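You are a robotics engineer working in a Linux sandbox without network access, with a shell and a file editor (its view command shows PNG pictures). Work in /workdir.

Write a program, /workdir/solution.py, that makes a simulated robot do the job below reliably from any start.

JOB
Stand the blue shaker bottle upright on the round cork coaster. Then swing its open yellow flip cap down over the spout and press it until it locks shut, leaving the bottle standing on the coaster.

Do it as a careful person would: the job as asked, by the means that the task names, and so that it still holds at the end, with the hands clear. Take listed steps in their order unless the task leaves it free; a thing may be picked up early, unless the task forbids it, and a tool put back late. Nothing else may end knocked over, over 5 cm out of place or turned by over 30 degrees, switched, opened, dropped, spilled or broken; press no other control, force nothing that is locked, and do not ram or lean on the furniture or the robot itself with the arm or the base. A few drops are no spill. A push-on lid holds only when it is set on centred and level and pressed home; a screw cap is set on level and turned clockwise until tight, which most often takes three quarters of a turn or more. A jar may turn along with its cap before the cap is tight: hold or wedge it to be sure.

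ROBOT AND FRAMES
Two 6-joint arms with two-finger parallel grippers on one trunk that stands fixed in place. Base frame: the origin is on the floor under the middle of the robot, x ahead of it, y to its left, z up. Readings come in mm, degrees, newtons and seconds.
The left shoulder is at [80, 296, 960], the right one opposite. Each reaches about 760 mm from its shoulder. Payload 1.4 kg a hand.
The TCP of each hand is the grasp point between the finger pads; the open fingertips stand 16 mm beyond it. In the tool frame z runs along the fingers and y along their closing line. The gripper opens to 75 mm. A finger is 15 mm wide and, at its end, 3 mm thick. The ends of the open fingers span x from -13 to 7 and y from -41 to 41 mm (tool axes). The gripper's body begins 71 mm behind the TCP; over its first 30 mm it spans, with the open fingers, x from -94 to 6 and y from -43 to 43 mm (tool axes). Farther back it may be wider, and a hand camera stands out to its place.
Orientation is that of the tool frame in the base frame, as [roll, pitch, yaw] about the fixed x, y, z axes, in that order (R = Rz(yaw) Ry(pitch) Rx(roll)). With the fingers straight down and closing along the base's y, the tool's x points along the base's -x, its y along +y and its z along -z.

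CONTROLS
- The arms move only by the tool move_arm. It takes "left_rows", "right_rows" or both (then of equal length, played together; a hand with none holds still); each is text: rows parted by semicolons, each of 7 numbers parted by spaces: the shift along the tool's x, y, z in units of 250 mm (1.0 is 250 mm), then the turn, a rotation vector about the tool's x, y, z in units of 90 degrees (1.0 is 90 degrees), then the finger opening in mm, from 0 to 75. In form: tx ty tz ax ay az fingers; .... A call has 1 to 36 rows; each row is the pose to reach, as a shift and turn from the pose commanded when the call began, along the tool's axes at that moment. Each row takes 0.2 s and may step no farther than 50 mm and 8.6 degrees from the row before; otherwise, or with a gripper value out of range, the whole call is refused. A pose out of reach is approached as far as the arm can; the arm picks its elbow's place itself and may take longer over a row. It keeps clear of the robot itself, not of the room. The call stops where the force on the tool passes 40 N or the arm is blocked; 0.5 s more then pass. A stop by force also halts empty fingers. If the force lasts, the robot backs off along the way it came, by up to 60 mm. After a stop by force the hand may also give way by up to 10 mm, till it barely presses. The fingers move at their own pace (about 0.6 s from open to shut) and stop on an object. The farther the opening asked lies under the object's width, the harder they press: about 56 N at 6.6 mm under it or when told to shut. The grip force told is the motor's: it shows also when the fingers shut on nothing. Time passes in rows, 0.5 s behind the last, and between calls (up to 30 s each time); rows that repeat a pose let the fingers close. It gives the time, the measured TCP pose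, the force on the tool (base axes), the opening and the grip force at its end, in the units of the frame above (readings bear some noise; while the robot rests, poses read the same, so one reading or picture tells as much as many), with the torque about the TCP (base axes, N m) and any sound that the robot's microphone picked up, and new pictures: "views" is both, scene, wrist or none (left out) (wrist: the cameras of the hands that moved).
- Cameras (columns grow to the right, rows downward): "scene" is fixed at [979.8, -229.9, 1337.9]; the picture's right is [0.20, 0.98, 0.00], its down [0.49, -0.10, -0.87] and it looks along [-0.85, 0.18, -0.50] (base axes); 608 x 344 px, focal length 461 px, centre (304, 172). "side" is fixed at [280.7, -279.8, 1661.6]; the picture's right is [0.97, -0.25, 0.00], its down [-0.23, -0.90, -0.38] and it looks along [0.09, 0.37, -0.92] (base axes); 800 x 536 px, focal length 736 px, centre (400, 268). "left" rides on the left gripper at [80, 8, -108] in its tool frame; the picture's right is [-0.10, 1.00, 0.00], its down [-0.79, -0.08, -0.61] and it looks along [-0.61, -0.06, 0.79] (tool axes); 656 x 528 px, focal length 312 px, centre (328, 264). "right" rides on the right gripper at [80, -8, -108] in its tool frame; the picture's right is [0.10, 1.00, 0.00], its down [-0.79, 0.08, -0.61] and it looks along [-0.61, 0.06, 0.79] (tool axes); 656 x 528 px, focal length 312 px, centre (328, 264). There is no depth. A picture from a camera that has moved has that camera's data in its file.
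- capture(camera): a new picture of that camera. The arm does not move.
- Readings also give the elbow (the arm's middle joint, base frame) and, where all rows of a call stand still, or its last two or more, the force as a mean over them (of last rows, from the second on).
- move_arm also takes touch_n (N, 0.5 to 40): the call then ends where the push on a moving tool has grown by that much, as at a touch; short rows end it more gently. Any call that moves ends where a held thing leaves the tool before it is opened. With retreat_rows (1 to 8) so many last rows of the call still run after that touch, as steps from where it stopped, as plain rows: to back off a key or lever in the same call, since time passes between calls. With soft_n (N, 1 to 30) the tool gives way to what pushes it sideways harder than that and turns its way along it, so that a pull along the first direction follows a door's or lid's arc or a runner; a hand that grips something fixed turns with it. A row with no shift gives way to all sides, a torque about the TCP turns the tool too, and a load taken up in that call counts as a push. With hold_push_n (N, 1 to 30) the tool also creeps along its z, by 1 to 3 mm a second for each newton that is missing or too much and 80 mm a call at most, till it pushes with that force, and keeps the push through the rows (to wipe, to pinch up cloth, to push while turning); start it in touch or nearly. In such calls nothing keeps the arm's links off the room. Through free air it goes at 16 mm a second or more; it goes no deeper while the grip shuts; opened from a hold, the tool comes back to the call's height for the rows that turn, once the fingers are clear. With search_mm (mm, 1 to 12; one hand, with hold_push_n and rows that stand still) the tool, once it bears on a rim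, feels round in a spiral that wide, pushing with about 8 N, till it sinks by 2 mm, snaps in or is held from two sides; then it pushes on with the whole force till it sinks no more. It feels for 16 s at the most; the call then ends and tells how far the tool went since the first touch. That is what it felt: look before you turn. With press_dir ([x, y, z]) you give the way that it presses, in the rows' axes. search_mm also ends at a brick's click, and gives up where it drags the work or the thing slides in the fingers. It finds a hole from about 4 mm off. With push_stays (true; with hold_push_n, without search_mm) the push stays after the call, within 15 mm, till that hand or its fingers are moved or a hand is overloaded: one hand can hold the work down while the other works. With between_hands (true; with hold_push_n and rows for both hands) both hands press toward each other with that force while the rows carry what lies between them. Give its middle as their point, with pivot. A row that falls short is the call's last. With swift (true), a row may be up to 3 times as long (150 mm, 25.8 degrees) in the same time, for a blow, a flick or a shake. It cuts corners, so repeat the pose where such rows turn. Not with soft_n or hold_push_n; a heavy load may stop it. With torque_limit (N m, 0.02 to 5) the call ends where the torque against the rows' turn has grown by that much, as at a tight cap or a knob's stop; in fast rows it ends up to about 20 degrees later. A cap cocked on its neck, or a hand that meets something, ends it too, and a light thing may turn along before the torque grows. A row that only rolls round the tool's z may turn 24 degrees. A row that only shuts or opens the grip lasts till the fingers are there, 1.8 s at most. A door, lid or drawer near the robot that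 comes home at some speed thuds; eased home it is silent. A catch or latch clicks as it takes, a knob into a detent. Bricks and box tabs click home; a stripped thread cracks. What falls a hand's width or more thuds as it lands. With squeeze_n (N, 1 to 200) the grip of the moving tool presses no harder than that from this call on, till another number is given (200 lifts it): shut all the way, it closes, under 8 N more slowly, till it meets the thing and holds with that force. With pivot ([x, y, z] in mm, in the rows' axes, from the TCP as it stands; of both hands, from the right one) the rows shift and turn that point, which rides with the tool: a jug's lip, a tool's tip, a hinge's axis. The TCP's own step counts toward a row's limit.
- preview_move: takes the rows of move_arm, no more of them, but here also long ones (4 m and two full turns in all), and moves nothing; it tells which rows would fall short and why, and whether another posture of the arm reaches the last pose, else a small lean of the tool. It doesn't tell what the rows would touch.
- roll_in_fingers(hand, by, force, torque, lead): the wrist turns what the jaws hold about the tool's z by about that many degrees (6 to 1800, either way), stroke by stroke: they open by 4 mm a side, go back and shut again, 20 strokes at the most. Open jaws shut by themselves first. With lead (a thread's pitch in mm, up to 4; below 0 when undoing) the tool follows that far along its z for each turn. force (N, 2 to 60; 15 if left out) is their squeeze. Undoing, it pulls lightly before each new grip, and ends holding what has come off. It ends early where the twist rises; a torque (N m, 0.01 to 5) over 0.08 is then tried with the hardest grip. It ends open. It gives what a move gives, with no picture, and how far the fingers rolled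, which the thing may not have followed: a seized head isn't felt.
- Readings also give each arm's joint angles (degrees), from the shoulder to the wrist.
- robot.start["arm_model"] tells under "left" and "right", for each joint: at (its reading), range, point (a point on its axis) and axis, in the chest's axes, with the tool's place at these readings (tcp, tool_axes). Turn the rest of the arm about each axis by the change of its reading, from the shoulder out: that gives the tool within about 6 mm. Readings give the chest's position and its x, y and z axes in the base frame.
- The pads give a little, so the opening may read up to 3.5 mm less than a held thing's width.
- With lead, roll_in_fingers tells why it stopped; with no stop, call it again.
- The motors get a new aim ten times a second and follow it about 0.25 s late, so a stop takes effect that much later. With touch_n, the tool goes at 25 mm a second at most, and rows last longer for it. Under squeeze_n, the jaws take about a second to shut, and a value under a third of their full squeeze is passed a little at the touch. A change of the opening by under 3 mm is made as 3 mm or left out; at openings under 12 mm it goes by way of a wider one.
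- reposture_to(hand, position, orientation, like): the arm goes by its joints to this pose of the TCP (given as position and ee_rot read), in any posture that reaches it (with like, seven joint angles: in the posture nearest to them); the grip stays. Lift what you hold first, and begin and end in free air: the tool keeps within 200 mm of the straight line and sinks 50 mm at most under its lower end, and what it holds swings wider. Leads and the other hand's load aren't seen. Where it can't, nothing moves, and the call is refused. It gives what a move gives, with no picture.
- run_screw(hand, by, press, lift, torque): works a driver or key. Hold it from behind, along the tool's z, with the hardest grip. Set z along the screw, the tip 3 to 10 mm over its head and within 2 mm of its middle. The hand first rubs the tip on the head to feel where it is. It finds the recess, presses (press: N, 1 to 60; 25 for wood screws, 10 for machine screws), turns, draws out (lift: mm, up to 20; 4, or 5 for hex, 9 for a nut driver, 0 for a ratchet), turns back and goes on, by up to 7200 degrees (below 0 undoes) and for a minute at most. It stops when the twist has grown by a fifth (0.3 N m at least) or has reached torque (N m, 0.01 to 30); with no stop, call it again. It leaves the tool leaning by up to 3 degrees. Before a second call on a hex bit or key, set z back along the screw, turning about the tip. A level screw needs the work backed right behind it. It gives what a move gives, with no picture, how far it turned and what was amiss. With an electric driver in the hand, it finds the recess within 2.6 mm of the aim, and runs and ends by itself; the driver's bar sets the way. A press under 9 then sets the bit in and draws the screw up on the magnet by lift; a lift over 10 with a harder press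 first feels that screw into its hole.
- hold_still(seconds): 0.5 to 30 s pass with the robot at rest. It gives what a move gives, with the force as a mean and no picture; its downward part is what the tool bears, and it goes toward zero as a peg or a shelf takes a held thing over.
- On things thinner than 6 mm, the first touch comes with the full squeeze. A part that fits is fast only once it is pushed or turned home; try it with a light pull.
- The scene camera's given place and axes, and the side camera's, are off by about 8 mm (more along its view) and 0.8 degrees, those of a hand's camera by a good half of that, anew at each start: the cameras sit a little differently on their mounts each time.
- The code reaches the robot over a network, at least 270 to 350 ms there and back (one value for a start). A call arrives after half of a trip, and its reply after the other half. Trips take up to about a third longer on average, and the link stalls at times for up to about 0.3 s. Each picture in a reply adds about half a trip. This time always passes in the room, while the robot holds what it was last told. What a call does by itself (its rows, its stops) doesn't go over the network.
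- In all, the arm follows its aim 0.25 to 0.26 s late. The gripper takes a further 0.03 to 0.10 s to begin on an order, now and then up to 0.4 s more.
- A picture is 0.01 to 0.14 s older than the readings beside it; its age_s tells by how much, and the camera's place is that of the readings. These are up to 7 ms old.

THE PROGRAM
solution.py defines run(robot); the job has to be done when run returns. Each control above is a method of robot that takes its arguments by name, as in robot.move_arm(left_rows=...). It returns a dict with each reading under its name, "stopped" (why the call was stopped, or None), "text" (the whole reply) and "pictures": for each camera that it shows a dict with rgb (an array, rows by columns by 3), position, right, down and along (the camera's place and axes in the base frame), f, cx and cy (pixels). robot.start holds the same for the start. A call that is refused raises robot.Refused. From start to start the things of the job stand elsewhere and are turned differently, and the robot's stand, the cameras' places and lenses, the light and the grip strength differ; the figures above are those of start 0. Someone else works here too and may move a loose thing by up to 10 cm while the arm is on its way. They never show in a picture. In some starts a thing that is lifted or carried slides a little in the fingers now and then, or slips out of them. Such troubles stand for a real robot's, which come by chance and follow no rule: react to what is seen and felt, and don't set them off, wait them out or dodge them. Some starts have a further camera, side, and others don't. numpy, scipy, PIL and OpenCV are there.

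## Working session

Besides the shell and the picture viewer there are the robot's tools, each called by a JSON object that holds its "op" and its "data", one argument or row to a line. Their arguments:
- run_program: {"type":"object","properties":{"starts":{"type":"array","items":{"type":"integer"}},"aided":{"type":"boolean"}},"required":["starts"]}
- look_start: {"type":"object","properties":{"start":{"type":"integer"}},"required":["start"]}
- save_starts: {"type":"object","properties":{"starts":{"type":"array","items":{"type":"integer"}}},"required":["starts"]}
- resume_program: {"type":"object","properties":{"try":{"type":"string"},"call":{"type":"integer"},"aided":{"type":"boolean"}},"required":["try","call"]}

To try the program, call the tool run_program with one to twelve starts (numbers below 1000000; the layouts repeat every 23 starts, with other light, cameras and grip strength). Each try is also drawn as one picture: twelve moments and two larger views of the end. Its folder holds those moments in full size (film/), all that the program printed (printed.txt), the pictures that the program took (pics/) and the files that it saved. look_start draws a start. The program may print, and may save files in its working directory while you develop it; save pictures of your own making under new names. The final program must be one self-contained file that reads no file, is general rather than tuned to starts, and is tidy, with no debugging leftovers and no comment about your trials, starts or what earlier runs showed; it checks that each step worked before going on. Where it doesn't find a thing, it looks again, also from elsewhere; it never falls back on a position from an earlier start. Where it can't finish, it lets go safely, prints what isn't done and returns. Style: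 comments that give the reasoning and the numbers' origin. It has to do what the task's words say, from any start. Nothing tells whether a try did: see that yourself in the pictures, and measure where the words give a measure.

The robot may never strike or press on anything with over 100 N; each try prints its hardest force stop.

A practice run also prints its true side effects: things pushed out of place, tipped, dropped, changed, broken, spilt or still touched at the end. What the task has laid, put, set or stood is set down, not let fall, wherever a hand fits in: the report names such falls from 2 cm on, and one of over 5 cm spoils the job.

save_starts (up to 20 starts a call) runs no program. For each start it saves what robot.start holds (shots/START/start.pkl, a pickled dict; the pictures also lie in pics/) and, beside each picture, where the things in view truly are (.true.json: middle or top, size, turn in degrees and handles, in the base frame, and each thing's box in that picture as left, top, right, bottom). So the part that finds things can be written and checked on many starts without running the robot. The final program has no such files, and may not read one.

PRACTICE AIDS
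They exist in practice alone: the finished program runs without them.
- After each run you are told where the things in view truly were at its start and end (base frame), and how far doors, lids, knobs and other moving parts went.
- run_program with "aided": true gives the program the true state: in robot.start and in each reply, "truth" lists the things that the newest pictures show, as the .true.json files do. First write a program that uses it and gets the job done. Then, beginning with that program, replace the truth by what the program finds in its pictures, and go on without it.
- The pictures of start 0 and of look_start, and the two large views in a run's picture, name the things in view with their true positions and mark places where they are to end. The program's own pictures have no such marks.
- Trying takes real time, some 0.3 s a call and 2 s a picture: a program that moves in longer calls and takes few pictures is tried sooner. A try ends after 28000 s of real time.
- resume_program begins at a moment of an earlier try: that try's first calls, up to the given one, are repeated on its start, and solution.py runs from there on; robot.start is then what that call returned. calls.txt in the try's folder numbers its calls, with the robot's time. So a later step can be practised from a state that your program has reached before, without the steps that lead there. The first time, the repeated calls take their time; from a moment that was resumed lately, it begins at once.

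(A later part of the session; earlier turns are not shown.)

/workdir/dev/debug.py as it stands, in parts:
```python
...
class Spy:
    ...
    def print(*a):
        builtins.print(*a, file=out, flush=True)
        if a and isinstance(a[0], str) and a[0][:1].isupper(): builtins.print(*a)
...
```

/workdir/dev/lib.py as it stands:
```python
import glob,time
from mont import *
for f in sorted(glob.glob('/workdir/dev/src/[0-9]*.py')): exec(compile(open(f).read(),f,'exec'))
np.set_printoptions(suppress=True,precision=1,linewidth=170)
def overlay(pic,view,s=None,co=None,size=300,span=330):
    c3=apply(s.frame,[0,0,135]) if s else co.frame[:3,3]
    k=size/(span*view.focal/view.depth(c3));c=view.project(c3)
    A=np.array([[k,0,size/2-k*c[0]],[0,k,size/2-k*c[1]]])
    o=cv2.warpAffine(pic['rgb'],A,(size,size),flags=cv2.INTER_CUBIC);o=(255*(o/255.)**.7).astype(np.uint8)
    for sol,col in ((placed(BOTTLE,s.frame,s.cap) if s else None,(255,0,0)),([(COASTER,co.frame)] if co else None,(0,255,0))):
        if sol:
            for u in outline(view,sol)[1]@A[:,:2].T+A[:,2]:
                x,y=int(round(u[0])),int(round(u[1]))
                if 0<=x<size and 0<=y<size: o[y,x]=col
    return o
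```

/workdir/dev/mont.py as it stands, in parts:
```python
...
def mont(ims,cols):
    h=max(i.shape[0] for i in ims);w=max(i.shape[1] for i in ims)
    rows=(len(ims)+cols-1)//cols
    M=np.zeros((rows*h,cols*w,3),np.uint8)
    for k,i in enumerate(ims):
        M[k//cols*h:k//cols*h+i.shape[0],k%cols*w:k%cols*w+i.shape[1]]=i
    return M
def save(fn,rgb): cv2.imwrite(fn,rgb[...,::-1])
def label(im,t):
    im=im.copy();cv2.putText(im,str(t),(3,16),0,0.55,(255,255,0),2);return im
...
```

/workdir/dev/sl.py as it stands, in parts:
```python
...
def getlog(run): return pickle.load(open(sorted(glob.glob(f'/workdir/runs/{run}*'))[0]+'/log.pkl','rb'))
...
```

{"op": "run_program", "data": {
  "starts": [1,15,3,4,6,7],
  "aided": true
}}

```text
start 1: the program ran to its end; ended at 282 s after 142 calls; force stops 0; side effects: none; picture: runs/011_start1/film.png
truly, at the start (base frame, mm): shaker bottle middle [616.0, -98.0, 789.0], turned 109.0 degrees; coaster middle [355.0, -51.0, 708.0], turned 158.0 degrees; flip cap middle [571.0, -114.0, 930.0], turned to 120.0 degrees (shut 0.0, open 140.0); carry loop middle [573.0, -113.0, 907.0], turned to 80.0 degrees (shut 0.0, open 95.0); pothos in a red pot middle [547.0, 389.0, 884.0], turned -45.0 degrees; shaker lid middle [616.0, -98.0, 881.0], turned 109.0 degrees; first walnut drawer middle [175.0, 223.0, 622.0], slid to 0.0 (shut 0.0, open 270.0); plant saucer middle [555.0, 400.0, 714.0], turned -45.0 degrees; second walnut drawer middle [610.0, -213.0, 622.0], slid to 0.0 (shut 0.0, open 270.0); dark cloth middle [394.0, 602.0, 721.0], its own corners [[365.0, 601.0, 706.0], [369.0, 525.0, 721.0], [510.0, 566.0, 706.0], [407.0, 672.0, 706.0]], 37% lying open
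truly, at the end (base frame, mm): shaker bottle middle [354.0, -47.0, 795.0], turned 106.0 degrees; coaster middle [357.0, -49.0, 708.0], turned 158.0 degrees; flip cap middle [365.0, -44.0, 913.0], turned to -0.0 degrees (shut 0.0, open 140.0); carry loop middle [310.0, -59.0, 912.0], turned to 81.2 degrees (shut 0.0, open 95.0); shaker lid middle [354.0, -47.0, 887.0], turned 106.0 degrees; pothos in a red pot middle [547.0, 389.0, 884.0], turned -45.0 degrees; first walnut drawer middle [175.0, 223.0, 622.0], slid to 0.0 (shut 0.0, open 270.0)
truly, parts that move: flip cap turns from 0 (shut) to 140 (open) degrees: 120 at the start, -0 to 121.8 on the way, -0 at the end; carry loop turns from 0 (shut) to 95 (open) degrees: 80 at the start, 80 to 81.2 on the way, 81.2 at the end; first walnut drawer slides from 0 (shut) to 270 (open) mm: 0 at the start, 0 to 0 on the way, 0 at the end; second walnut drawer slides from 0 (shut) to 270 (open) mm: 0 at the start, 0 to 0 on the way, 0 at the end
Done: the bottle stands on the coaster and its cap is locked.

start 15: the program ran to its end; ended at 217 s after 101 calls; force stops 0; side effects: none; picture: runs/011_start15/film.png
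truly, at the start (base frame, mm): shaker bottle middle [608.0, -153.0, 789.0], turned 91.0 degrees; coaster middle [407.0, 88.0, 708.0], turned -103.0 degrees; flip cap middle [561.0, -154.0, 930.0], turned to 120.0 degrees (shut 0.0, open 140.0); carry loop middle [563.0, -154.0, 907.0], turned to 80.0 degrees (shut 0.0, open 95.0); shaker lid middle [608.0, -153.0, 881.0], turned 91.0 degrees; pothos in a red pot middle [547.0, 389.0, 884.0], turned -45.0 degrees; first walnut drawer middle [175.0, 223.0, 622.0], slid to 0.0 (shut 0.0, open 270.0); plant saucer middle [555.0, 400.0, 714.0], turned -45.0 degrees; second walnut drawer middle [610.0, -213.0, 622.0], slid to 0.0 (shut 0.0, open 270.0); dark cloth middle [394.0, 602.0, 721.0], its own corners [[365.0, 601.0, 706.0], [369.0, 525.0, 721.0], [510.0, 566.0, 706.0], [407.0, 672.0, 706.0]], 37% lying open
truly, at the end (base frame, mm): shaker bottle middle [409.0, 87.0, 795.0], turned 83.0 degrees; coaster middle [407.0, 88.0, 708.0], turned -103.0 degrees; flip cap middle [420.0, 85.0, 913.0], turned to -0.0 degrees (shut 0.0, open 140.0); carry loop middle [364.0, 92.0, 912.0], turned to 80.7 degrees (shut 0.0, open 95.0); shaker lid middle [409.0, 87.0, 887.0], turned 83.0 degrees; pothos in a red pot middle [547.0, 389.0, 884.0], turned -45.0 degrees; dark cloth middle [394.0, 602.0, 721.0], its own corners [[365.0, 601.0, 706.0], [369.0, 525.0, 721.0], [510.0, 566.0, 706.0], [407.0, 672.0, 706.0]], 37% lying open
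truly, parts that move: flip cap turns from 0 (shut) to 140 (open) degrees: 120 at the start, -0 to 120.8 on the way, -0 at the end; carry loop turns from 0 (shut) to 95 (open) degrees: 80 at the start, 80 to 80.7 on the way, 80.7 at the end; first walnut drawer slides from 0 (shut) to 270 (open) mm: 0 at the start, 0 to 0 on the way, 0 at the end; second walnut drawer slides from 0 (shut) to 270 (open) mm: 0 at the start, 0 to 0 on the way, 0 at the end
Backing off: the bottle is not where it was
Done: the bottle stands on the coaster and its cap is locked.

start 3: the program ran to its end; ended at 191 s after 95 calls; force stops 0; side effects: none; picture: runs/011_start3/film.png
truly, at the start (base frame, mm): shaker bottle middle [621.0, -76.0, 789.0], turned -67.0 degrees; coaster middle [400.0, 54.0, 708.0], turned -174.0 degrees; flip cap middle [664.0, -58.0, 930.0], turned to 120.0 degrees (shut 0.0, open 140.0); pothos in a red pot middle [476.0, 460.0, 884.0], turned -45.0 degrees; plant saucer middle [484.0, 470.0, 714.0], turned -45.0 degrees; shaker lid middle [621.0, -76.0, 881.0], turned -67.0 degrees; second walnut drawer middle [540.0, -142.0, 622.0], slid to 0.0 (shut 0.0, open 270.0); carry loop middle [663.0, -58.0, 907.0], turned to 80.0 degrees (shut 0.0, open 95.0); mug middle [735.0, 71.0, 752.0], turned -85.0 degrees
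truly, at the end (base frame, mm): shaker bottle middle [405.0, 60.0, 795.0], turned -134.0 degrees; coaster middle [401.0, 54.0, 708.0], turned -174.0 degrees; flip cap middle [397.0, 68.0, 913.0], turned to -0.0 degrees (shut 0.0, open 140.0); carry loop middle [438.0, 29.0, 912.0], turned to 80.8 degrees (shut 0.0, open 95.0); shaker lid middle [405.0, 60.0, 887.0], turned -134.0 degrees; pothos in a red pot middle [476.0, 460.0, 884.0], turned -45.0 degrees; plant saucer middle [484.0, 470.0, 714.0], turned -45.0 degrees
truly, parts that move: flip cap turns from 0 (shut) to 140 (open) degrees: 120 at the start, -0 to 120.9 on the way, -0 at the end; second walnut drawer slides from 0 (shut) to 270 (open) mm: 0 at the start, 0 to 0 on the way, 0 at the end; carry loop turns from 0 (shut) to 95 (open) degrees: 80 at the start, 80 to 80.8 on the way, 80.8 at the end; first walnut drawer slides from 0 (shut) to 270 (open) mm: 0 at the start, 0 to 0 on the way, 0 at the end
Done: the bottle stands on the coaster and its cap is locked.

start 4: the program ran to its end; ended at 225 s after 118 calls; force stops 0; side effects: none; picture: runs/011_start4/film.png
truly, at the start (base frame, mm): shaker bottle middle [564.0, -136.0, 789.0], turned -101.0 degrees; coaster middle [412.0, 101.0, 708.0], turned -117.0 degrees; flip cap middle [610.0, -146.0, 930.0], turned to 120.0 degrees (shut 0.0, open 140.0); shaker lid middle [564.0, -136.0, 881.0], turned -102.0 degrees; carry loop middle [608.0, -146.0, 907.0], turned to 80.0 degrees (shut 0.0, open 95.0); pothos in a red pot middle [547.0, 389.0, 884.0], turned -45.0 degrees; plant saucer middle [555.0, 400.0, 714.0], turned -45.0 degrees; second walnut drawer middle [610.0, -213.0, 622.0], slid to 0.0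 (shut 0.0, open 270.0); dark cloth middle [394.0, 602.0, 721.0], its own corners [[365.0, 601.0, 706.0], [369.0, 525.0, 721.0], [510.0, 566.0, 706.0], [407.0, 672.0, 706.0]], 37% lying open
truly, at the end (base frame, mm): shaker bottle middle [417.0, 106.0, 795.0], turned -139.0 degrees; coaster middle [414.0, 101.0, 708.0], turned -117.0 degrees; flip cap middle [410.0, 115.0, 913.0], turned to -0.0 degrees (shut 0.0, open 140.0); carry loop middle [448.0, 72.0, 912.0], turned to 81.1 degrees (shut 0.0, open 95.0); shaker lid middle [417.0, 106.0, 887.0], turned -139.0 degrees; pothos in a red pot middle [547.0, 389.0, 884.0], turned -45.0 degrees; first walnut drawer middle [175.0, 223.0, 622.0], slid to 0.0 (shut 0.0, open 270.0); dark cloth middle [394.0, 602.0, 721.0], its own corners [[365.0, 601.0, 706.0], [369.0, 525.0, 721.0], [510.0, 566.0, 706.0], [407.0, 672.0, 706.0]], 37% lying open
truly, parts that move: flip cap turns from 0 (shut) to 140 (open) degrees: 120 at the start, -0 to 121.4 on the way, -0 at the end; carry loop turns from 0 (shut) to 95 (open) degrees: 80 at the start, 80 to 81.1 on the way, 81.1 at the end; second walnut drawer slides from 0 (shut) to 270 (open) mm: 0 at the start, 0 to 0 on the way, 0 at the end; first walnut drawer slides from 0 (shut) to 270 (open) mm: 0 at the start, 0 to 0 on the way, 0 at the end
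Done: the bottle stands on the coaster and its cap is locked.

start 6: the program ran to its end; ended at 190 s after 94 calls; force stops 0; side effects: none; picture: runs/011_start6/film.png
truly, at the start (base frame, mm): shaker bottle middle [576.0, -165.0, 789.0], turned 165.0 degrees; coaster middle [434.0, 113.0, 708.0], turned -61.0 degrees; flip cap middle [564.0, -211.0, 930.0], turned to 120.0 degrees (shut 0.0, open 140.0); carry loop middle [564.0, -210.0, 907.0], turned to 80.0 degrees (shut 0.0, open 95.0); shaker lid middle [576.0, -165.0, 881.0], turned 165.0 degrees; pothos in a red pot middle [476.0, 460.0, 884.0], turned -45.0 degrees; plant saucer middle [484.0, 470.0, 714.0], turned -45.0 degrees; second walnut drawer middle [540.0, -142.0, 622.0], slid to 0.0 (shut 0.0, open 270.0); mug middle [735.0, 71.0, 752.0], turned -85.0 degrees
truly, at the end (base frame, mm): shaker bottle middle [437.0, 109.0, 795.0], turned -178.0 degrees; coaster middle [434.0, 112.0, 708.0], turned -61.0 degrees; flip cap middle [437.0, 120.0, 913.0], turned to -0.0 degrees (shut 0.0, open 140.0); carry loop middle [438.0, 63.0, 912.0], turned to 80.8 degrees (shut 0.0, open 95.0); shaker lid middle [437.0, 109.0, 887.0], turned -178.0 degrees; pothos in a red pot middle [476.0, 460.0, 884.0], turned -45.0 degrees; plant saucer middle [484.0, 470.0, 714.0], turned -45.0 degrees
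truly, parts that move: flip cap turns from 0 (shut) to 140 (open) degrees: 120 at the start, -0 to 120.8 on the way, -0 at the end; carry loop turns from 0 (shut) to 95 (open) degrees: 80 at the start, 80 to 80.8 on the way, 80.8 at the end; second walnut drawer slides from 0 (shut) to 270 (open) mm: 0 at the start, 0 to 0 on the way, 0 at the end; first walnut drawer slides from 0 (shut) to 270 (open) mm: 0 at the start, 0 to 0 on the way, 0 at the end
Done: the bottle stands on the coaster and its cap is locked.

start 7: the program ran to its end; ended at 217 s after 119 calls; force stops 0; side effects: none; picture: runs/011_start7/film.png
truly, at the start (base frame, mm): shaker bottle middle [517.0, 22.0, 789.0], turned -26.0 degrees; coaster middle [379.0, -37.0, 708.0], turned 55.0 degrees; flip cap middle [538.0, 65.0, 930.0], turned to 120.0 degrees (shut 0.0, open 140.0); carry loop middle [537.0, 63.0, 907.0], turned to 80.0 degrees (shut 0.0, open 95.0); shaker lid middle [517.0, 22.0, 881.0], turned -26.0 degrees; pothos in a red pot middle [476.0, 460.0, 884.0], turned -45.0 degrees; plant saucer middle [484.0, 470.0, 714.0], turned -45.0 degrees; second walnut drawer middle [540.0, -142.0, 622.0], slid to 0.0 (shut 0.0, open 270.0); mug middle [735.0, 71.0, 752.0], turned -85.0 degrees
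truly, at the end (base frame, mm): shaker bottle middle [379.0, -35.0, 795.0], turned 44.0 degrees; coaster middle [379.0, -36.0, 708.0], turned 56.0 degrees; flip cap middle [387.0, -43.0, 913.0], turned to -0.0 degrees (shut 0.0, open 140.0); carry loop middle [348.0, -2.0, 912.0], turned to 81.0 degrees (shut 0.0, open 95.0); shaker lid middle [379.0, -35.0, 887.0], turned 44.0 degrees; pothos in a red pot middle [476.0, 460.0, 884.0], turned -45.0 degrees; plant saucer middle [484.0, 470.0, 714.0], turned -45.0 degrees
truly, parts that move: flip cap turns from 0 (shut) to 140 (open) degrees: 120 at the start, -0 to 121.4 on the way, -0 at the end; carry loop turns from 0 (shut) to 95 (open) degrees: 80 at the start, 80 to 81 on the way, 81 at the end; second walnut drawer slides from 0 (shut) to 270 (open) mm: 0 at the start, 0 to 0 on the way, 0 at the end
Done: the bottle stands on the coaster and its cap is locked.
```

```bash
cd /workdir/runs; grep -v "find_coaster\|calibrate" 011_start15/trace.txt | cut -c1-150 | sed 's/L\[[^]]*\]//' | head -75
```

```text
#1 t5 l p[ 239.7  330.3 1037.4] F[-0.3 -3.2 -4.2] w75.0    B[608, -153, 789] tilt0 yaw91  cap120 C[407, 88, 708]
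#2 t7 r p[ 345.3 -316.1  996.5] F[-0.9  0.8 -2.1] w75.0    B[608, -153, 789] tilt0 yaw91  cap120 C[407, 88, 708]
   6 find_bottle none
   7 find_bottle [ 634.2 -147.   718.8] yaw 1 lean 1.2 cap 120.4 q 0.84 0.63
   8 find_bottle none
   9 find_bottle [ 679.  -202.7  621.1] yaw 55 lean 3.0 cap 142.9 q 0.61 0.55
  = offset_in f380 [-197.2  236.2   -0. ] err 7.7
   12 find_bottle [ 613.9 -154.4  716.9] yaw 2 lean 0.6 cap 119.3 q 0.95 0.92
  = offset_in f593 [-205.5  240.2   -0. ] err 6.1
   15 find_bottle [ 626.3 -133.8  696.8] yaw 7 lean 2.3 cap 118.3 q 0.77 0.63
   16 find_bottle none
   17 find_bottle none
   18 find_bottle none
  = offset_in f312 [-197.6  225.8   -0. ] err 24.8
   21 find_bottle none
  = look_round [ 623.7 -150.1  715.5] [425.3  88.7 711.6] off [-203.4  239.6    0. ] cap 119
  = plan_carry ((10, 40), 0)
#7 t24 r p[ 493.3 -178.  1025.4] F[ 1.2 -0.5  2.7] w75.0    B[608, -153, 789] tilt0 yaw91  cap120 C[407, 88, 708]
   25 find_bottle [ 630.7 -127.4  736.8] yaw 1 lean 5.8 cap 121.2 q 0.64 0.74
   26 find_bottle [ 630.7 -127.3  736.9] yaw 1 lean 5.8 cap 121.2 q 0.64 0.74
  = plan_carry ((10, 40), 0)
>> grasp 10 40
#9 t32 r p[ 589.2 -150.6  995.1] F[-2.6 -0.5 -1.7] w40.0    B[608, -153, 789] tilt0 yaw91  cap120 C[407, 88, 708]
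   29 find_bottle [ 630.3 -130.3  728. ] yaw 1 lean 6.2 cap 120.8 q 0.75 0.91
#11 t36 r p[ 625.3 -146.8  944. ] F[-6.7 -1.3 -0.9] w40.0    B[608, -153, 789] tilt0 yaw91  cap120 C[407, 88, 708]
   32 find_bottle [ 627.1 -134.3  724.2] yaw 1 lean 6.2 cap 120.8 q 0.77 0.94
  = tip_error [-0.5 -2.8 -0.2]
#13 t39 r p[ 629.7 -147.6  925.9] F[3.1 0.7 1.6] w40.0    B[608, -153, 789] tilt0 yaw91  cap120 C[407, 88, 708]
   35 find_bottle [ 625.8 -135.8  724.2] yaw 1 lean 6.2 cap 120.4 q 0.84 0.92
  = tip_error [-5.5 -1.7  2.4]
#15 t42 r p[ 628.8 -147.9  921.4] F[7.5 2.7 1.2] w40.0    B[603, -156, 791] tilt4 yaw91  cap120.1 C[407, 88, 708]
   38 find_bottle none
   39 find_bottle none
Backing off: the bottle is not where it was
>> let_go
#17 t48 r p[ 583.1 -160.9  992.6] F[ 2.8  1.4 -0.4] w40.0    B[607, -153, 789] tilt0 yaw91  cap120.2 C[407, 88, 708]
#18 t52 r p[ 405.5 -200.3 1027. ] F[4.8 0.8 2.1] w75.0    B[607, -153, 789] tilt0 yaw91  cap120.2 C[407, 88, 708]
   46 find_bottle [ 633.8 -147.   719.1] yaw -1 lean 1.5 cap 120.0 q 0.80 0.64
   47 find_bottle none
   48 find_bottle [ 633.5 -146.6  719.6] yaw -1 lean 1.5 cap 120.0 q 0.81 0.64
   49 find_bottle none
   50 find_bottle [ 680.7 -205.9  617.3] yaw 53 lean 2.9 cap 142.8 q 0.63 0.54
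  = offset_in f380 [-196.4  235.8   -0. ] err 7.9
   53 find_bottle [ 613.1 -154.6  716.5] yaw 2 lean 0.6 cap 119.4 q 0.94 0.93
  = offset_in f593 [-204.8  240.4   -0. ] err 6.1
   56 find_bottle [ 622.5 -134.6  695.2] yaw 7 lean 2.4 cap 116.9 q 0.77 0.63
   57 find_bottle [ 622.3 -134.5  695.5] yaw 8 lean 2.3 cap 116.9 q 0.77 0.64
   58 find_bottle [ 780.3 -335.2  633.2] yaw 41 lean 0.9 cap 128.0 q 0.60 0.67
   59 find_bottle none
   60 find_bottle [ 780.9 -336.2  632.9] yaw 42 lean 0.8 cap 129.0 q 0.59 0.67
  = offset_in f312 [-195.6  225.5   -0. ] err 25.4
   63 find_bottle [ 629.8 -129.3  740.1] yaw 1 lean 5.7 cap 121.7 q 0.72 0.75
   64 find_bottle [ 629.9 -129.8  739.8] yaw 1 lean 5.5 cap 121.7 q 0.73 0.75
   65 find_bottle [ 629.9 -129.9  739.9] yaw 1 lean 5.5 cap 121.7 q 0.74 0.75
  = offset_in f312 [-192.6  247.1   -0. ] err 24.7
  = look_round [ 622.4 -146.2  724.3] [424.1  91.4 718.8] off [-202.7  240.     0. ] cap 119
  = plan_carry ((0, 45), 0)
#23 t70 r p[ 483.1 -150.7 1027.1] F[-0.5 -1.   0.7] w75.0    B[607, -153, 789] tilt0 yaw91  cap120.2 C[407, 88, 708]
   70 find_bottle [ 627.1 -122.5  735.3] yaw 2 lean 5.8 cap 121.4 q 0.69 0.78
   71 find_bottle [ 627.2 -122.6  735.3] yaw 2 lean 5.8 cap 121.3 q 0.70 0.78
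  = plan_carry ((10, 40), 0)
>> grasp 10 40
#25 t78 r p[ 588.6 -147.9  992.2] F[-5.7 -1.5 -2.7] w40.0    B[607, -153, 789] tilt0 yaw91  cap120.2 C[407, 88, 708]
   74 find_bottle [ 629.3 -130.8  727.6] yaw 1 lean 6.2 cap 120.9 q 0.76 0.92
#27 t81 r p[ 626.5 -146.8  946.2] F[-6.8 -1.8 -1.7] w40.0    B[607, -153, 789] tilt0 yaw91  cap120.2 C[407, 88, 708]
   77 find_bottle [ 626.9 -134.6  724. ] yaw 1 lean 6.2 cap 120.9 q 0.78 0.94
  = tip_error [-2.3 -3.5 -2.4]
#29 t83 r p[ 624.3 -148.6  931.6] F[10.   2.4  1.2] w40.0    B[607, -153, 789] tilt0 yaw91  cap120.2 C[407, 88, 708]
   80 find_bottle [ 626.2 -136.8  725.3] yaw 1 lean 6.1 cap 120.7 q 0.80 0.92
  = tip_error [ 0.3 -1.5 13.4]
#31 t86 r p[ 625.7 -149.3  926.4] F[8.  1.6 0.5] w40.0    B[607, -153, 789] tilt0 yaw91  cap120.2 C[407, 88, 708]
   83 find_bottle [ 625.5 -136.9  725.4] yaw 1 lean 6.3 cap 120.6 q 0.80 0.91
  = tip_error [-2.2 -0.9  2.7]
#33 t90 r p[ 626.3 -149.   927.3] F[6.9 2.  0.4] w22.4    B[605, -155, 790] tilt1 yaw92  cap120.2 C[407, 88, 708]
   86 find_bottle [ 624.  -140.8  725.8] yaw 2 lean 6.2 cap 120.6 q 0.83 0.93
```

```bash
cd /workdir/runs; grep -v "find_\|calibrate" 011_start1/trace.txt | cut -c1-170 | sed 's/L\[[^]]*\]//; s/  */ /g' | sed -n 1,175p
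```

```text
#1 t5 l p[ 238.4 329.7 1039. ] F[ 0. -2.1 -2.3] w75.1 B[616, -98, 789] tilt0 yaw109 cap120 C[355, -51, 708]
#2 t7 r p[ 348.7 -319.8 999. ] F[ 0.4 1.2 -3.4] w75.1 B[616, -98, 789] tilt0 yaw109 cap120 C[355, -51, 708]
 = offset_in f406 [-271.8 46. -0. ] err 6.4
 = offset_in f528 [-256. 45.1 -0. ] err 6.5
 = offset_in f312 [-277.9 84.2 -0. ] err 25.6
 = look_round [613. -90.4 698.2] [349.1 -43.7 693.4] off [-263. 47.8 0. ] cap 121
 = plan_carry ((0, 45), 15)
#7 t25 r p[ 483.5 -132.6 1007.6] F[-1.2 -0.9 0.9] w75.1 B[616, -98, 789] tilt0 yaw109 cap120 C[355, -51, 708]
 = plan_carry ((0, 45), 15)
>> grasp 0 45
#9 t32 r p[ 594.7 -103.3 976.9] F[-5.3 -2.6 -2.4] w40.0 B[616, -98, 789] tilt0 yaw109 cap120 C[355, -51, 708]
#11 t36 r p[631.1 -90. 936.9] F[-9.9 -3.4 -1.5] w40.0 B[616, -98, 789] tilt0 yaw109 cap120 C[355, -51, 708]
 = tip_error [ 0.3 0.9 -2.1]
#13 t40 r p[633. -88.3 918.9] F[0.3 0.6 1.2] w40.0 B[616, -98, 789] tilt0 yaw109 cap120 C[355, -51, 708]
 = tip_error [-2.4 0.4 0.4]
#15 t43 r p[632.8 -87.9 918.6] F[-1.1 -0.8 1.3] w22.6 B[616, -98, 789] tilt0 yaw109 cap120.1 C[355, -51, 708]
>> lift
#17 t46 r p[629. -90.1 927.4] F[ 0.9 1.8 -1.5] w22.6 B[608, -101, 798] tilt2 yaw109 cap120.1 C[355, -51, 708]
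#18 t48 r p[630.7 -88.4 933.7] F[-4.3 -2.4 -2.9] w22.6 B[611, -100, 804] tilt1 yaw109 cap120.1 C[355, -51, 708]
#19 t49 r p[631.6 -88.3 935.4] F[-3.1 -1.8 -3. ] w22.6 B[613, -99, 805] tilt1 yaw109 cap120.2 C[355, -51, 708]
#20 t51 r p[633.9 -87.4 939.3] F[ 8.6 3.5 -0.8] w22.6 B[616, -97, 808] tilt0 yaw109 cap120.2 C[355, -51, 708]
 = check_hang [1.1 0.2 5.9] lean 2.8
>> carry 15
#22 t55 r p[582.9 -79. 938.9] F[ 6.9 2.4 -1.1] w22.6 B[566, -92, 808] tilt1 yaw109 cap120.2 C[355, -51, 708]
#23 t57 r p[527.4 -68. 938.6] F[ 5.3 1.7 -1.3] w22.6 B[509, -83, 808] tilt1 yaw108 cap120.3 C[355, -51, 708]
#24 t60 r p[473. -58.5 938.9] F[ 4. 2.6 -1. ] w22.6 B[454, -75, 809] tilt2 yaw107 cap120.3 C[355, -51, 708]
#25 t62 r p[419.7 -47.9 940.6] F[ 4.1 3.1 -0.5] w22.6 B[402, -66, 810] tilt2 yaw106 cap120.3 C[355, -51, 708]
#26 t65 r p[369.2 -37. 940. ] F[3.2 3.7 0. ] w22.6 B[353, -57, 809] tilt3 yaw106 cap120.4 C[355, -51, 708]
 = check_hang [1.1 0.3 5.8] lean 1.0
 = offset_in f406 [-5.4 7.7 -0. ] err 5.3
 = offset_while_held [-5.4 7.7 -0. ]
>> set_down [-5.4 7.7 -0. ]
#31 t71 r p[363.2 -31.4 942.5] F[-1.5 -3.2 -3.5] w22.6 B[346, -52, 813] tilt3 yaw105 cap120.5 C[355, -51, 708]
#32 t73 r p[367. -28.9 936.8] F[-1.9 -1.8 -1.6] w22.6 B[348, -50, 807] tilt4 yaw106 cap120.5 C[355, -51, 708]
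#33 t74 r p[368.6 -26.9 935.9] F[0.1 0.9 0.5] w22.6 B[349, -47, 806] tilt3 yaw106 cap120.5 C[355, -51, 708]
#34 t76 r p[366.7 -27.9 931.4] F[0.7 0.3 0.8] w22.6 B[348, -48, 802] tilt3 yaw106 cap120.5 C[355, -51, 708]
#35 t78 r p[366.7 -28.1 927. ] F[-0.1 0.3 0.7] w22.6 B[348, -48, 797] tilt3 yaw106 cap120.6 C[355, -51, 708]
#36 t79 r p[369.1 -26.7 925.9] F[-0.4 0.1 1.5] w22.6 B[352, -45, 796] tilt2 yaw106 cap120.6 C[355, -51, 708]
#37 t81 r p[368.8 -26. 925.6] F[-1.2 -0.4 3.4] w22.6 B[352, -45, 796] tilt2 yaw106 cap120.6 C[355, -51, 708]
#38 t83 r p[369.3 -26. 925.2] F[-2.5 -2.3 3.9] w22.6 B[352, -45, 796] tilt2 yaw106 cap120.6 C[355, -51, 708]
 = offset_in f406 [18.5 -5.3 -0. ] err 5.6
 = offset_while_held [18.5 -5.3 0. ]
>> lift
#42 t88 r p[366.2 -30.2 925.8] F[-3.4 -3.7 -1.4] w22.6 B[346, -52, 797] tilt4 yaw106 cap120.7 C[355, -50, 708]
#43 t90 r p[366.2 -29.4 929.3] F[-0.5 0.8 -3.6] w22.6 B[346, -52, 800] tilt5 yaw106 cap120.7 C[355, -50, 708]
#44 t92 r p[368.6 -26.5 941.1] F[ 1.3 0.4 -2.7] w22.6 B[351, -47, 810] tilt3 yaw106 cap120.8 C[355, -50, 708]
#45 t94 r p[389.6 -29.8 946.8] F[-3.2 -3.4 -2.2] w22.6 B[371, -47, 817] tilt2 yaw105 cap120.8 C[355, -50, 708]
#46 t95 r p[390.9 -29.4 943.3] F[ 0.4 0.3 -1.3] w22.6 B[371, -48, 813] tilt3 yaw106 cap120.8 C[355, -50, 708]
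#47 t97 r p[390.9 -29.5 941.8] F[-0.7 0.3 0.5] w22.6 B[371, -48, 812] tilt3 yaw106 cap120.8 C[355, -50, 708]
#48 t99 r p[389.4 -30.6 936.6] F[-1.2 0. 0.5] w22.6 B[369, -49, 807] tilt3 yaw106 cap120.9 C[355, -50, 708]
#49 t100 r p[389.2 -31.1 931.5] F[-0.9 0.3 0.9] w22.6 B[369, -50, 802] tilt3 yaw106 cap120.9 C[355, -50, 708]
#50 t102 r p[389.4 -29.7 927. ] F[-0.6 0.6 0.5] w22.6 B[370, -49, 797] tilt3 yaw106 cap120.9 C[355, -50, 708]
#51 t104 r p[390.3 -28.4 925.8] F[-0.1 0.2 2.1] w22.6 B[372, -47, 796] tilt3 yaw106 cap120.9 C[356, -50, 708]
#52 t105 r p[391.5 -27.2 925.6] F[0.7 0. 3.5] w22.6 B[374, -45, 796] tilt2 yaw105 cap121 C[356, -50, 708]
#53 t107 r p[392. -27.2 925.1] F[-1.7 -0.7 4. ] w22.6 B[375, -45, 796] tilt2 yaw106 cap121 C[356, -50, 708]
 = offset_in None
 = offset_while_held None
>> release 0 45
#57 t113 r p[392.3 -26.2 926. ] F[-0.6 -0.7 1. ] w40.3 B[374, -47, 795] tilt0 yaw106 cap121.1 C[356, -50, 708]
#58 t115 r p[385.1 -34.1 928.2] F[ 1.2 -0.3 -1.8] w40.3 B[374, -48, 795] tilt0 yaw106 cap121.1 C[356, -50, 708]
#59 t119 r p[ 240.5 -63.6 1022.9] F[0.6 1.9 1.2] w40.3 B[374, -48, 795] tilt0 yaw106 cap121.1 C[356, -50, 708]
#60 t121 r p[ 276.4 -117.3 1020.2] F[-3. 0. -1.4] w75.1 B[374, -48, 795] tilt0 yaw106 cap121.1 C[356, -50, 708]
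 = offset_in f528 [-18.1 2.4 -0. ] err 4.5
 = offset_in f312 [-14.7 0.1 -0. ] err 3.6
 = look_round [373.1 -39.8 715.3] [353.9 -37.9 703.2] off [-16.1 0.9 -0. ] cap 124
 = plan_carry ((20, 40), 15)
#65 t133 r p[ 263.9 -121.8 1013.1] F[1.1 0.9 2.3] w75.1 B[374, -48, 795] tilt0 yaw106 cap121.1 C[356, -50, 708]
 = plan_carry ((80, 35), 15)
>> grasp 80 35
#67 t144 r p[399.1 -73.4 996. ] F[-3.7 -2.5 -1.2] w40.0 B[374, -48, 795] tilt0 yaw106 cap121.1 C[356, -50, 708]
#69 t148 r p[400.6 -38.6 939.6] F[ 0.9 -0.1 2.4] w40.0 B[374, -48, 795] tilt0 yaw106 cap121.1 C[356, -50, 708]
 = tip_error [-6.4 2.2 -2.5]
#71 t151 r p[394.5 -38.1 932.6] F[5.7 1.2 2.1] w40.0 B[374, -48, 795] tilt0 yaw106 cap121.1 C[356, -50, 708]
 = tip_error [0.3 0.2 5.6]
#73 t154 r p[394. -36.9 922.7] F[-0.4 0.6 2.2] w40.0 B[374, -47, 795] tilt1 yaw106 cap121.1 C[356, -50, 708]
 = tip_error [ 1.2 -0.7 -1.4]
#75 t157 r p[393.8 -35.9 923.2] F[1.8 0.5 3.1] w22.2 B[376, -46, 795] tilt1 yaw108 cap121.3 C[357, -50, 708]
>> lift
#77 t160 r p[390.3 -39.5 931.4] F[-0.5 0. -3.3] w22.2 B[369, -51, 804] tilt1 yaw108 cap121.3 C[356, -50, 708]
#78 t162 r p[395.2 -37.2 944.7] F[-0.1 -0.1 -5. ] w22.2 B[376, -48, 816] tilt1 yaw108 cap121.4 C[356, -50, 708]
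 = check_hang [ 1. -0.2 8.8] lean 3.1
>> carry 15
#80 t165 r p[377.9 -35. 946.1] F[ 4.9 1.7 -1.2] w22.2 B[354, -47, 818] tilt2 yaw106 cap121.4 C[356, -50, 708]
 = check_hang [ 1. -0.2 8.9] lean 0.6
 = offset_in f528 [ 1.6 -1.3 -0. ] err 5.2
 = offset_while_held [ 1.6 -1.3 0. ]
>> set_down [ 1.6 -1.3 0. ]
#85 t170 r p[379.3 -35.1 949.9] F[-3.1 -1.9 -4.4] w22.2 B[356, -47, 823] tilt2 yaw106 cap121.5 C[356, -50, 708]
#86 t172 r p[379.1 -34.5 946.1] F[-2.3 -2.5 -1.4] w22.2 B[355, -47, 819] tilt2 yaw106 cap121.5 C[356, -50, 708]
#87 t174 r p[380. -34.2 943.1] F[-1.4 -1.4 -1.1] w22.2 B[356, -47, 816] tilt3 yaw106 cap121.5 C[356, -50, 708]
#88 t176 r p[382.2 -33.9 940. ] F[0.4 0. 0.9] w22.2 B[358, -46, 813] tilt2 yaw106 cap121.6 C[356, -50, 708]
#89 t177 r p[379.7 -35.1 932. ] F[-4.5 -1.9 -2.7] w22.2 B[354, -48, 806] tilt3 yaw107 cap121.6 C[356, -50, 708]
#90 t179 r p[382.2 -33.7 928.1] F[ 0.8 -0.1 -0.2] w22.2 B[358, -46, 801] tilt2 yaw107 cap121.6 C[356, -50, 708]
#91 t180 r p[380.6 -33.4 922.8] F[-1.6 -0.7 -0.4] w22.2 B[357, -47, 796] tilt2 yaw107 cap121.6 C[356, -50, 708]
#92 t182 r p[381.6 -33.6 922.3] F[3.8 1.4 4.1] w22.2 B[357, -46, 796] tilt2 yaw106 cap121.7 C[356, -49, 708]
#93 t184 r p[381.7 -34.5 921.8] F[-1.8 -1.6 3.4] w22.2 B[357, -46, 796] tilt2 yaw106 cap121.7 C[357, -49, 708]
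 = offset_in f528 [ 1.9 -1.4 -0. ] err 4.9
 = offset_while_held [ 1.9 -1.4 0. ]
>> release 80 35
#97 t190 r p[381.7 -34.3 922.4] F[ 1.3 -0.1 0.3] w40.0 B[354, -47, 795] tilt0 yaw106 cap121.8 C[357, -49, 708]
#98 t192 r p[380. -35.4 936.1] F[-1.7 -0.3 -0.3] w40.0 B[354, -47, 795] tilt0 yaw106 cap121.8 C[357, -49, 708]
#99 t196 r p[ 377.2 -169.7 1007.7] F[ 2.3 -0.2 0.8] w40.0 B[354, -47, 795] tilt0 yaw106 cap121.8 C[357, -49, 708]
#100 t200 r p[ 262.5 -118.6 1018.6] F[3. 2.9 3.2] w75.1 B[354, -47, 795] tilt0 yaw106 cap121.8 C[357, -49, 708]
 = offset_in f406 [14.5 -4.1 -0. ] err 4.2
 = offset_in f528 [-6.7 -4.4 -0. ] err 5.3
 = offset_in f312 [ 5. 0.4 -0. ] err 3.0
 = look_round [352.8 -34.6 721. ] [353.1 -37.7 704.6] off [ 4.3 -1.7 -0. ] cap 119
>> swing_cap
#105 t214 r p[ 285. -158. 1015.9] F[-0.2 0.3 0.8] w0.0 B[354, -47, 795] tilt0 yaw106 cap121.8 C[357, -49, 708]
#107 t220 r p[263. -79.3 965.1] F[-0.2 -0.7 1.9] w0.0 B[354, -47, 795] tilt0 yaw106 cap121.8 C[357, -49, 708]
#109 t224 r p[292. -64.7 971.7] F[-1.1 -1.7 -2.9] w0.0 B[354, -47, 795] tilt0 yaw106 cap109.1 C[357, -49, 708]
#110 t226 r p[310.2 -60.7 987.6] F[-1.4 -0.7 -2. ] w0.0 B[354, -47, 795] tilt0 yaw106 cap91.3 C[357, -49, 708]
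#111 t229 r p[328.2 -56.8 987.5] F[-3.3 -1.7 -1.3] w0.0 B[355, -47, 795] tilt0 yaw106 cap75.1 C[357, -49, 708]
#112 t231 r p[346.3 -48.7 979.6] F[-2.6 -0.1 -1.6] w0.0 B[355, -47, 795] tilt0 yaw106 cap54.5 C[357, -49, 708]
#113 t234 r p[359.9 -44.4 971.6] F[-2.4 -0.8 1.3] w0.0 B[355, -47, 795] tilt0 yaw106 cap36 C[357, -49, 708]
#114 t236 r p[366.6 -43.5 959.7] F[-0.9 0. 1.4] w0.0 B[355, -47, 795] tilt0 yaw106 cap20.6 C[357, -49, 708]
#115 t238 r p[346.9 -75.6 990. ] F[-0.1 1.5 -2. ] w0.0 B[355, -47, 795] tilt0 yaw106 cap20.3 C[357, -49, 708]
>> press_cap
 = plan_press (26.17596219974821, 10)
#117 t243 r p[ 366.2 -42.6 1011.8] F[-3.1 -3.8 -2.1] w0.0 B[355, -47, 795] tilt0 yaw106 cap20.3 C[357, -49, 708]
#119 t247 r p[370.6 -32.2 965.4] F[-0.7 -1. 0.6] w0.0 B[355, -47, 795] tilt0 yaw106 cap20.3 C[357, -49, 708]
#121 t250 r p[369.7 -30.4 962.7] F[ 1.4 -0.7 1.4] w0.0 B[355, -47, 795] tilt0 yaw106 cap20.3 C[357, -49, 708]
#122 t252 r p[368. -31.6 953.5] F[1.2 1.1 1.7] w0.0 B[355, -47, 795] tilt0 yaw106 cap18.9 C[357, -49, 708]
#123 t254 r p[368.8 -30.9 944.9] F[3.9 2.1 2.4] w0.0 B[355, -47, 795] tilt0 yaw106 cap9 C[357, -49, 708]
#124 t255 r p[370.3 -31.6 943.5] F[2.8 1.8 1.5] w0.0 B[355, -47, 795] tilt0 yaw106 cap7.2 C[357, -49, 708]
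#125 t257 r p[370.3 -30.9 942.3] F[2.1 2.6 4.9] w0.0 B[355, -47, 795] tilt0 yaw106 cap6.3 C[357, -49, 708]
#126 t259 r p[369.5 -30.8 942.2] F[2.9 2.5 5.8] w0.0 B[355, -47, 795] tilt0 yaw106 cap6.2 C[357, -49, 708]
#127 t260 r p[369.2 -30.8 941.5] F[-3.4 -2.1 3.5] w0.0 B[355, -46, 795] tilt0 yaw106 cap6.2 C[357, -49, 708]
#128 t262 r p[370.1 -31.1 940.6] F[-5.7 -4.8 4.7] w0.0 B[355, -46, 795] tilt0 yaw106 cap5.5 C[357, -49, 708]
#129 t264 r p[369.9 -30.4 937.1] F[1.7 1.6 8. ] w0.0 heard: click B[355, -46, 795] tilt0 yaw106 cap-0 C[357, -49, 708]
#130 t265 r p[368.6 -31.8 937.3] F[-4.8 -4. 1.8] w0.0 B[354, -47, 795] tilt0 yaw106 cap-0 C[357, -49, 708]
 = tip_error [ 1.3 0.7 14.9]
#131 t267 r p[366.4 -32.3 938. ] F[-3.9 -3.4 0.1] w0.0 B[353, -47, 795] tilt1 yaw106 cap-0 C[357, -49, 708]
 = tip_error [ 3.9 0.8 14.1]
#132 t269 r p[366.8 -33.6 938.7] F[-1.7 -1.2 -1.1] w0.0 B[354, -47, 795] tilt0 yaw106 cap-0 C[357, -49, 708]
 = tip_error [ 3.9 2.1 13.3]
#133 t270 r p[368.7 -31.4 943.1] F[ 2.8 2.3 -0.4] w0.0 B[354, -47, 795] tilt0 yaw106 cap-0 C[357, -49, 708]
 = tip_error [0.8 0.2 9.2]
#134 t272 r p[368.6 -31.7 951. ] F[4.4 3.6 0.6] w0.0 B[354, -47, 795] tilt0 yaw106 cap-0 C[357, -49, 708]
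 = tip_error [0.6 0.2 1.3]
#135 t274 r p[368.5 -31.5 957.4] F[ 0. -0.4 -2.6] w0.0 B[354, -47, 795] tilt0 yaw106 cap-0 C[357, -49, 708]
 = tip_error [ 0.3 -0.2 -5.1]
#136 t276 r p[362.7 -37.7 996.1] F[-0.2 0.3 -2.1] w0.0 B[354, -47, 795] tilt0 yaw106 cap-0 C[357, -49, 708]
#138 t279 r p[ 265.8 -117. 1020.1] F[2.6 1.9 2.4] w75.1 B[354, -47, 795] tilt0 yaw106 cap-0 C[357, -49, 708]
 = offset_in f406 [14.5 -4.6 -0. ] err 4.3
 = offset_in f528 [ 1.9 -2.3 -0. ] err 4.6
 = offset_in f312 [ 5. -8.8 -0. ] err 4.5
 = offset_in f312 [ 5.4 0.5 -0. ] err 2.9
 = look_round [347.8 -33.9 716.1] [352.8 -37.6 704.2] off [ 5.3 -2.5 0. ] cap 2
Done: the bottle stands on the coaster and its cap is locked.
```

```bash
cd /workdir/dev; grep -n "find_" ../runs/011_start1/trace.txt | sed -n '20,42p' | cut -c1-110; python - <<'E'
from sl import *
L=getlog('011_start1')
caps=[(k,e) for k,e in enumerate(L) if e[0]=='capture']
print([(k,e[1],e[2]['camera']) for k,e in caps][:26])
ims=[label(cv2.resize(e[3]['pictures'][e[2]['camera']]['rgb'],(550,400)),str(k)) for k,e in caps if e[1] in (39,40,41)]
L=getlog('011_start15')
ims+=[label(cv2.resize(L[k][1],(550,400)),'15:'+str(k)) for k in (35,38)]
ims+=[label(cv2.resize(L[15][1],(550,400)),'15:15')]
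save('m.png',mont(ims,3))
E
```

```text
34:   31 find_bottle [624.8 -90.  715.5] yaw 19 lean 2.4 cap 121.9 q 0.82 0.95
37:   34 find_bottle [624.2 -89.3 715.9] yaw 18 lean 2.6 cap 121.5 q 0.85 0.95
40:   37 find_bottle [624.2 -89.  715.8] yaw 19 lean 2.7 cap 120.5 q 0.86 0.93
46:   43 find_bottle [625.6 -88.1 736.4] yaw 19 lean 2.8 cap 120.4 q 0.86 0.93
54:   50 find_bottle [355.1 -40.5 737.5] yaw 15 lean 1.0 cap 122.3 q 0.87 0.91
56:   54 find_bottle [361.7 -49.9 734.9] yaw 15 lean 2.5 cap 65.5 q 0.68 0.66
57:   55 find_coaster [356.3 -42.2 711.2] yaw 0 lean 0.0 cap 0.0 q 0.67 1.00
59:   56 find_bottle none
60:   57 find_bottle none
71:   69 find_bottle [333.2 -35.9 711.5] yaw 15 lean 5.5 cap 71.3 q 0.67 0.65
72:   70 find_coaster [351.7 -41.3 705.5] yaw 0 lean 0.0 cap 0.0 q 0.68 1.00
74:   71 find_bottle none
75:   72 find_bottle none
90:   88 find_bottle [382.4 -37.3 720.8] yaw 20 lean 2.4 cap 67.0 q 0.68 0.62
91:   89 find_coaster none
93:   90 find_bottle none
94:   91 find_bottle none
101:   100 find_bottle [379.7 -36.6 717.1] yaw 16 lean 0.2 cap 124.0 q 0.83 0.81
102:   101 find_coaster none
103:   102 find_bottle [366.8 -46.3 708.1] yaw 17 lean 1.2 cap 121.0 q 0.77 0.80
104:   103 find_coaster [348.5 -43.7 703.6] yaw 0 lean 0.0 cap 0.0 q 0.61 1.00
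105:   104 find_coaster [348.6 -43.9 702.1] yaw 0 lean 0.0 cap 0.0 q 0.61 1.00
107:   105 find_bottle none
[(2, 3, 'scene'), (3, 4, 'side'), (4, 5, 'left'), (5, 6, 'right'), (23, 8, 'right'), (27, 10, 'right'), (30, 12, 'right'), (33, 14, 'right'), (36, 16, 'right'), (42, 21, 'right'), (49, 27, 'right'), (51, 28, 'scene'), (52, 29, 'side'), (53, 30, 'left'), (66, 39, 'scene'), (67, 40, 'side'), (68, 41, 'left'), (85, 54, 'scene'), (86, 55, 'side'), (87, 56, 'left'), (96, 61, 'scene'), (97, 62, 'side'), (98, 63, 'left'), (99, 64, 'right'), (113, 66, 'right'), (117, 68, 'right')]
```

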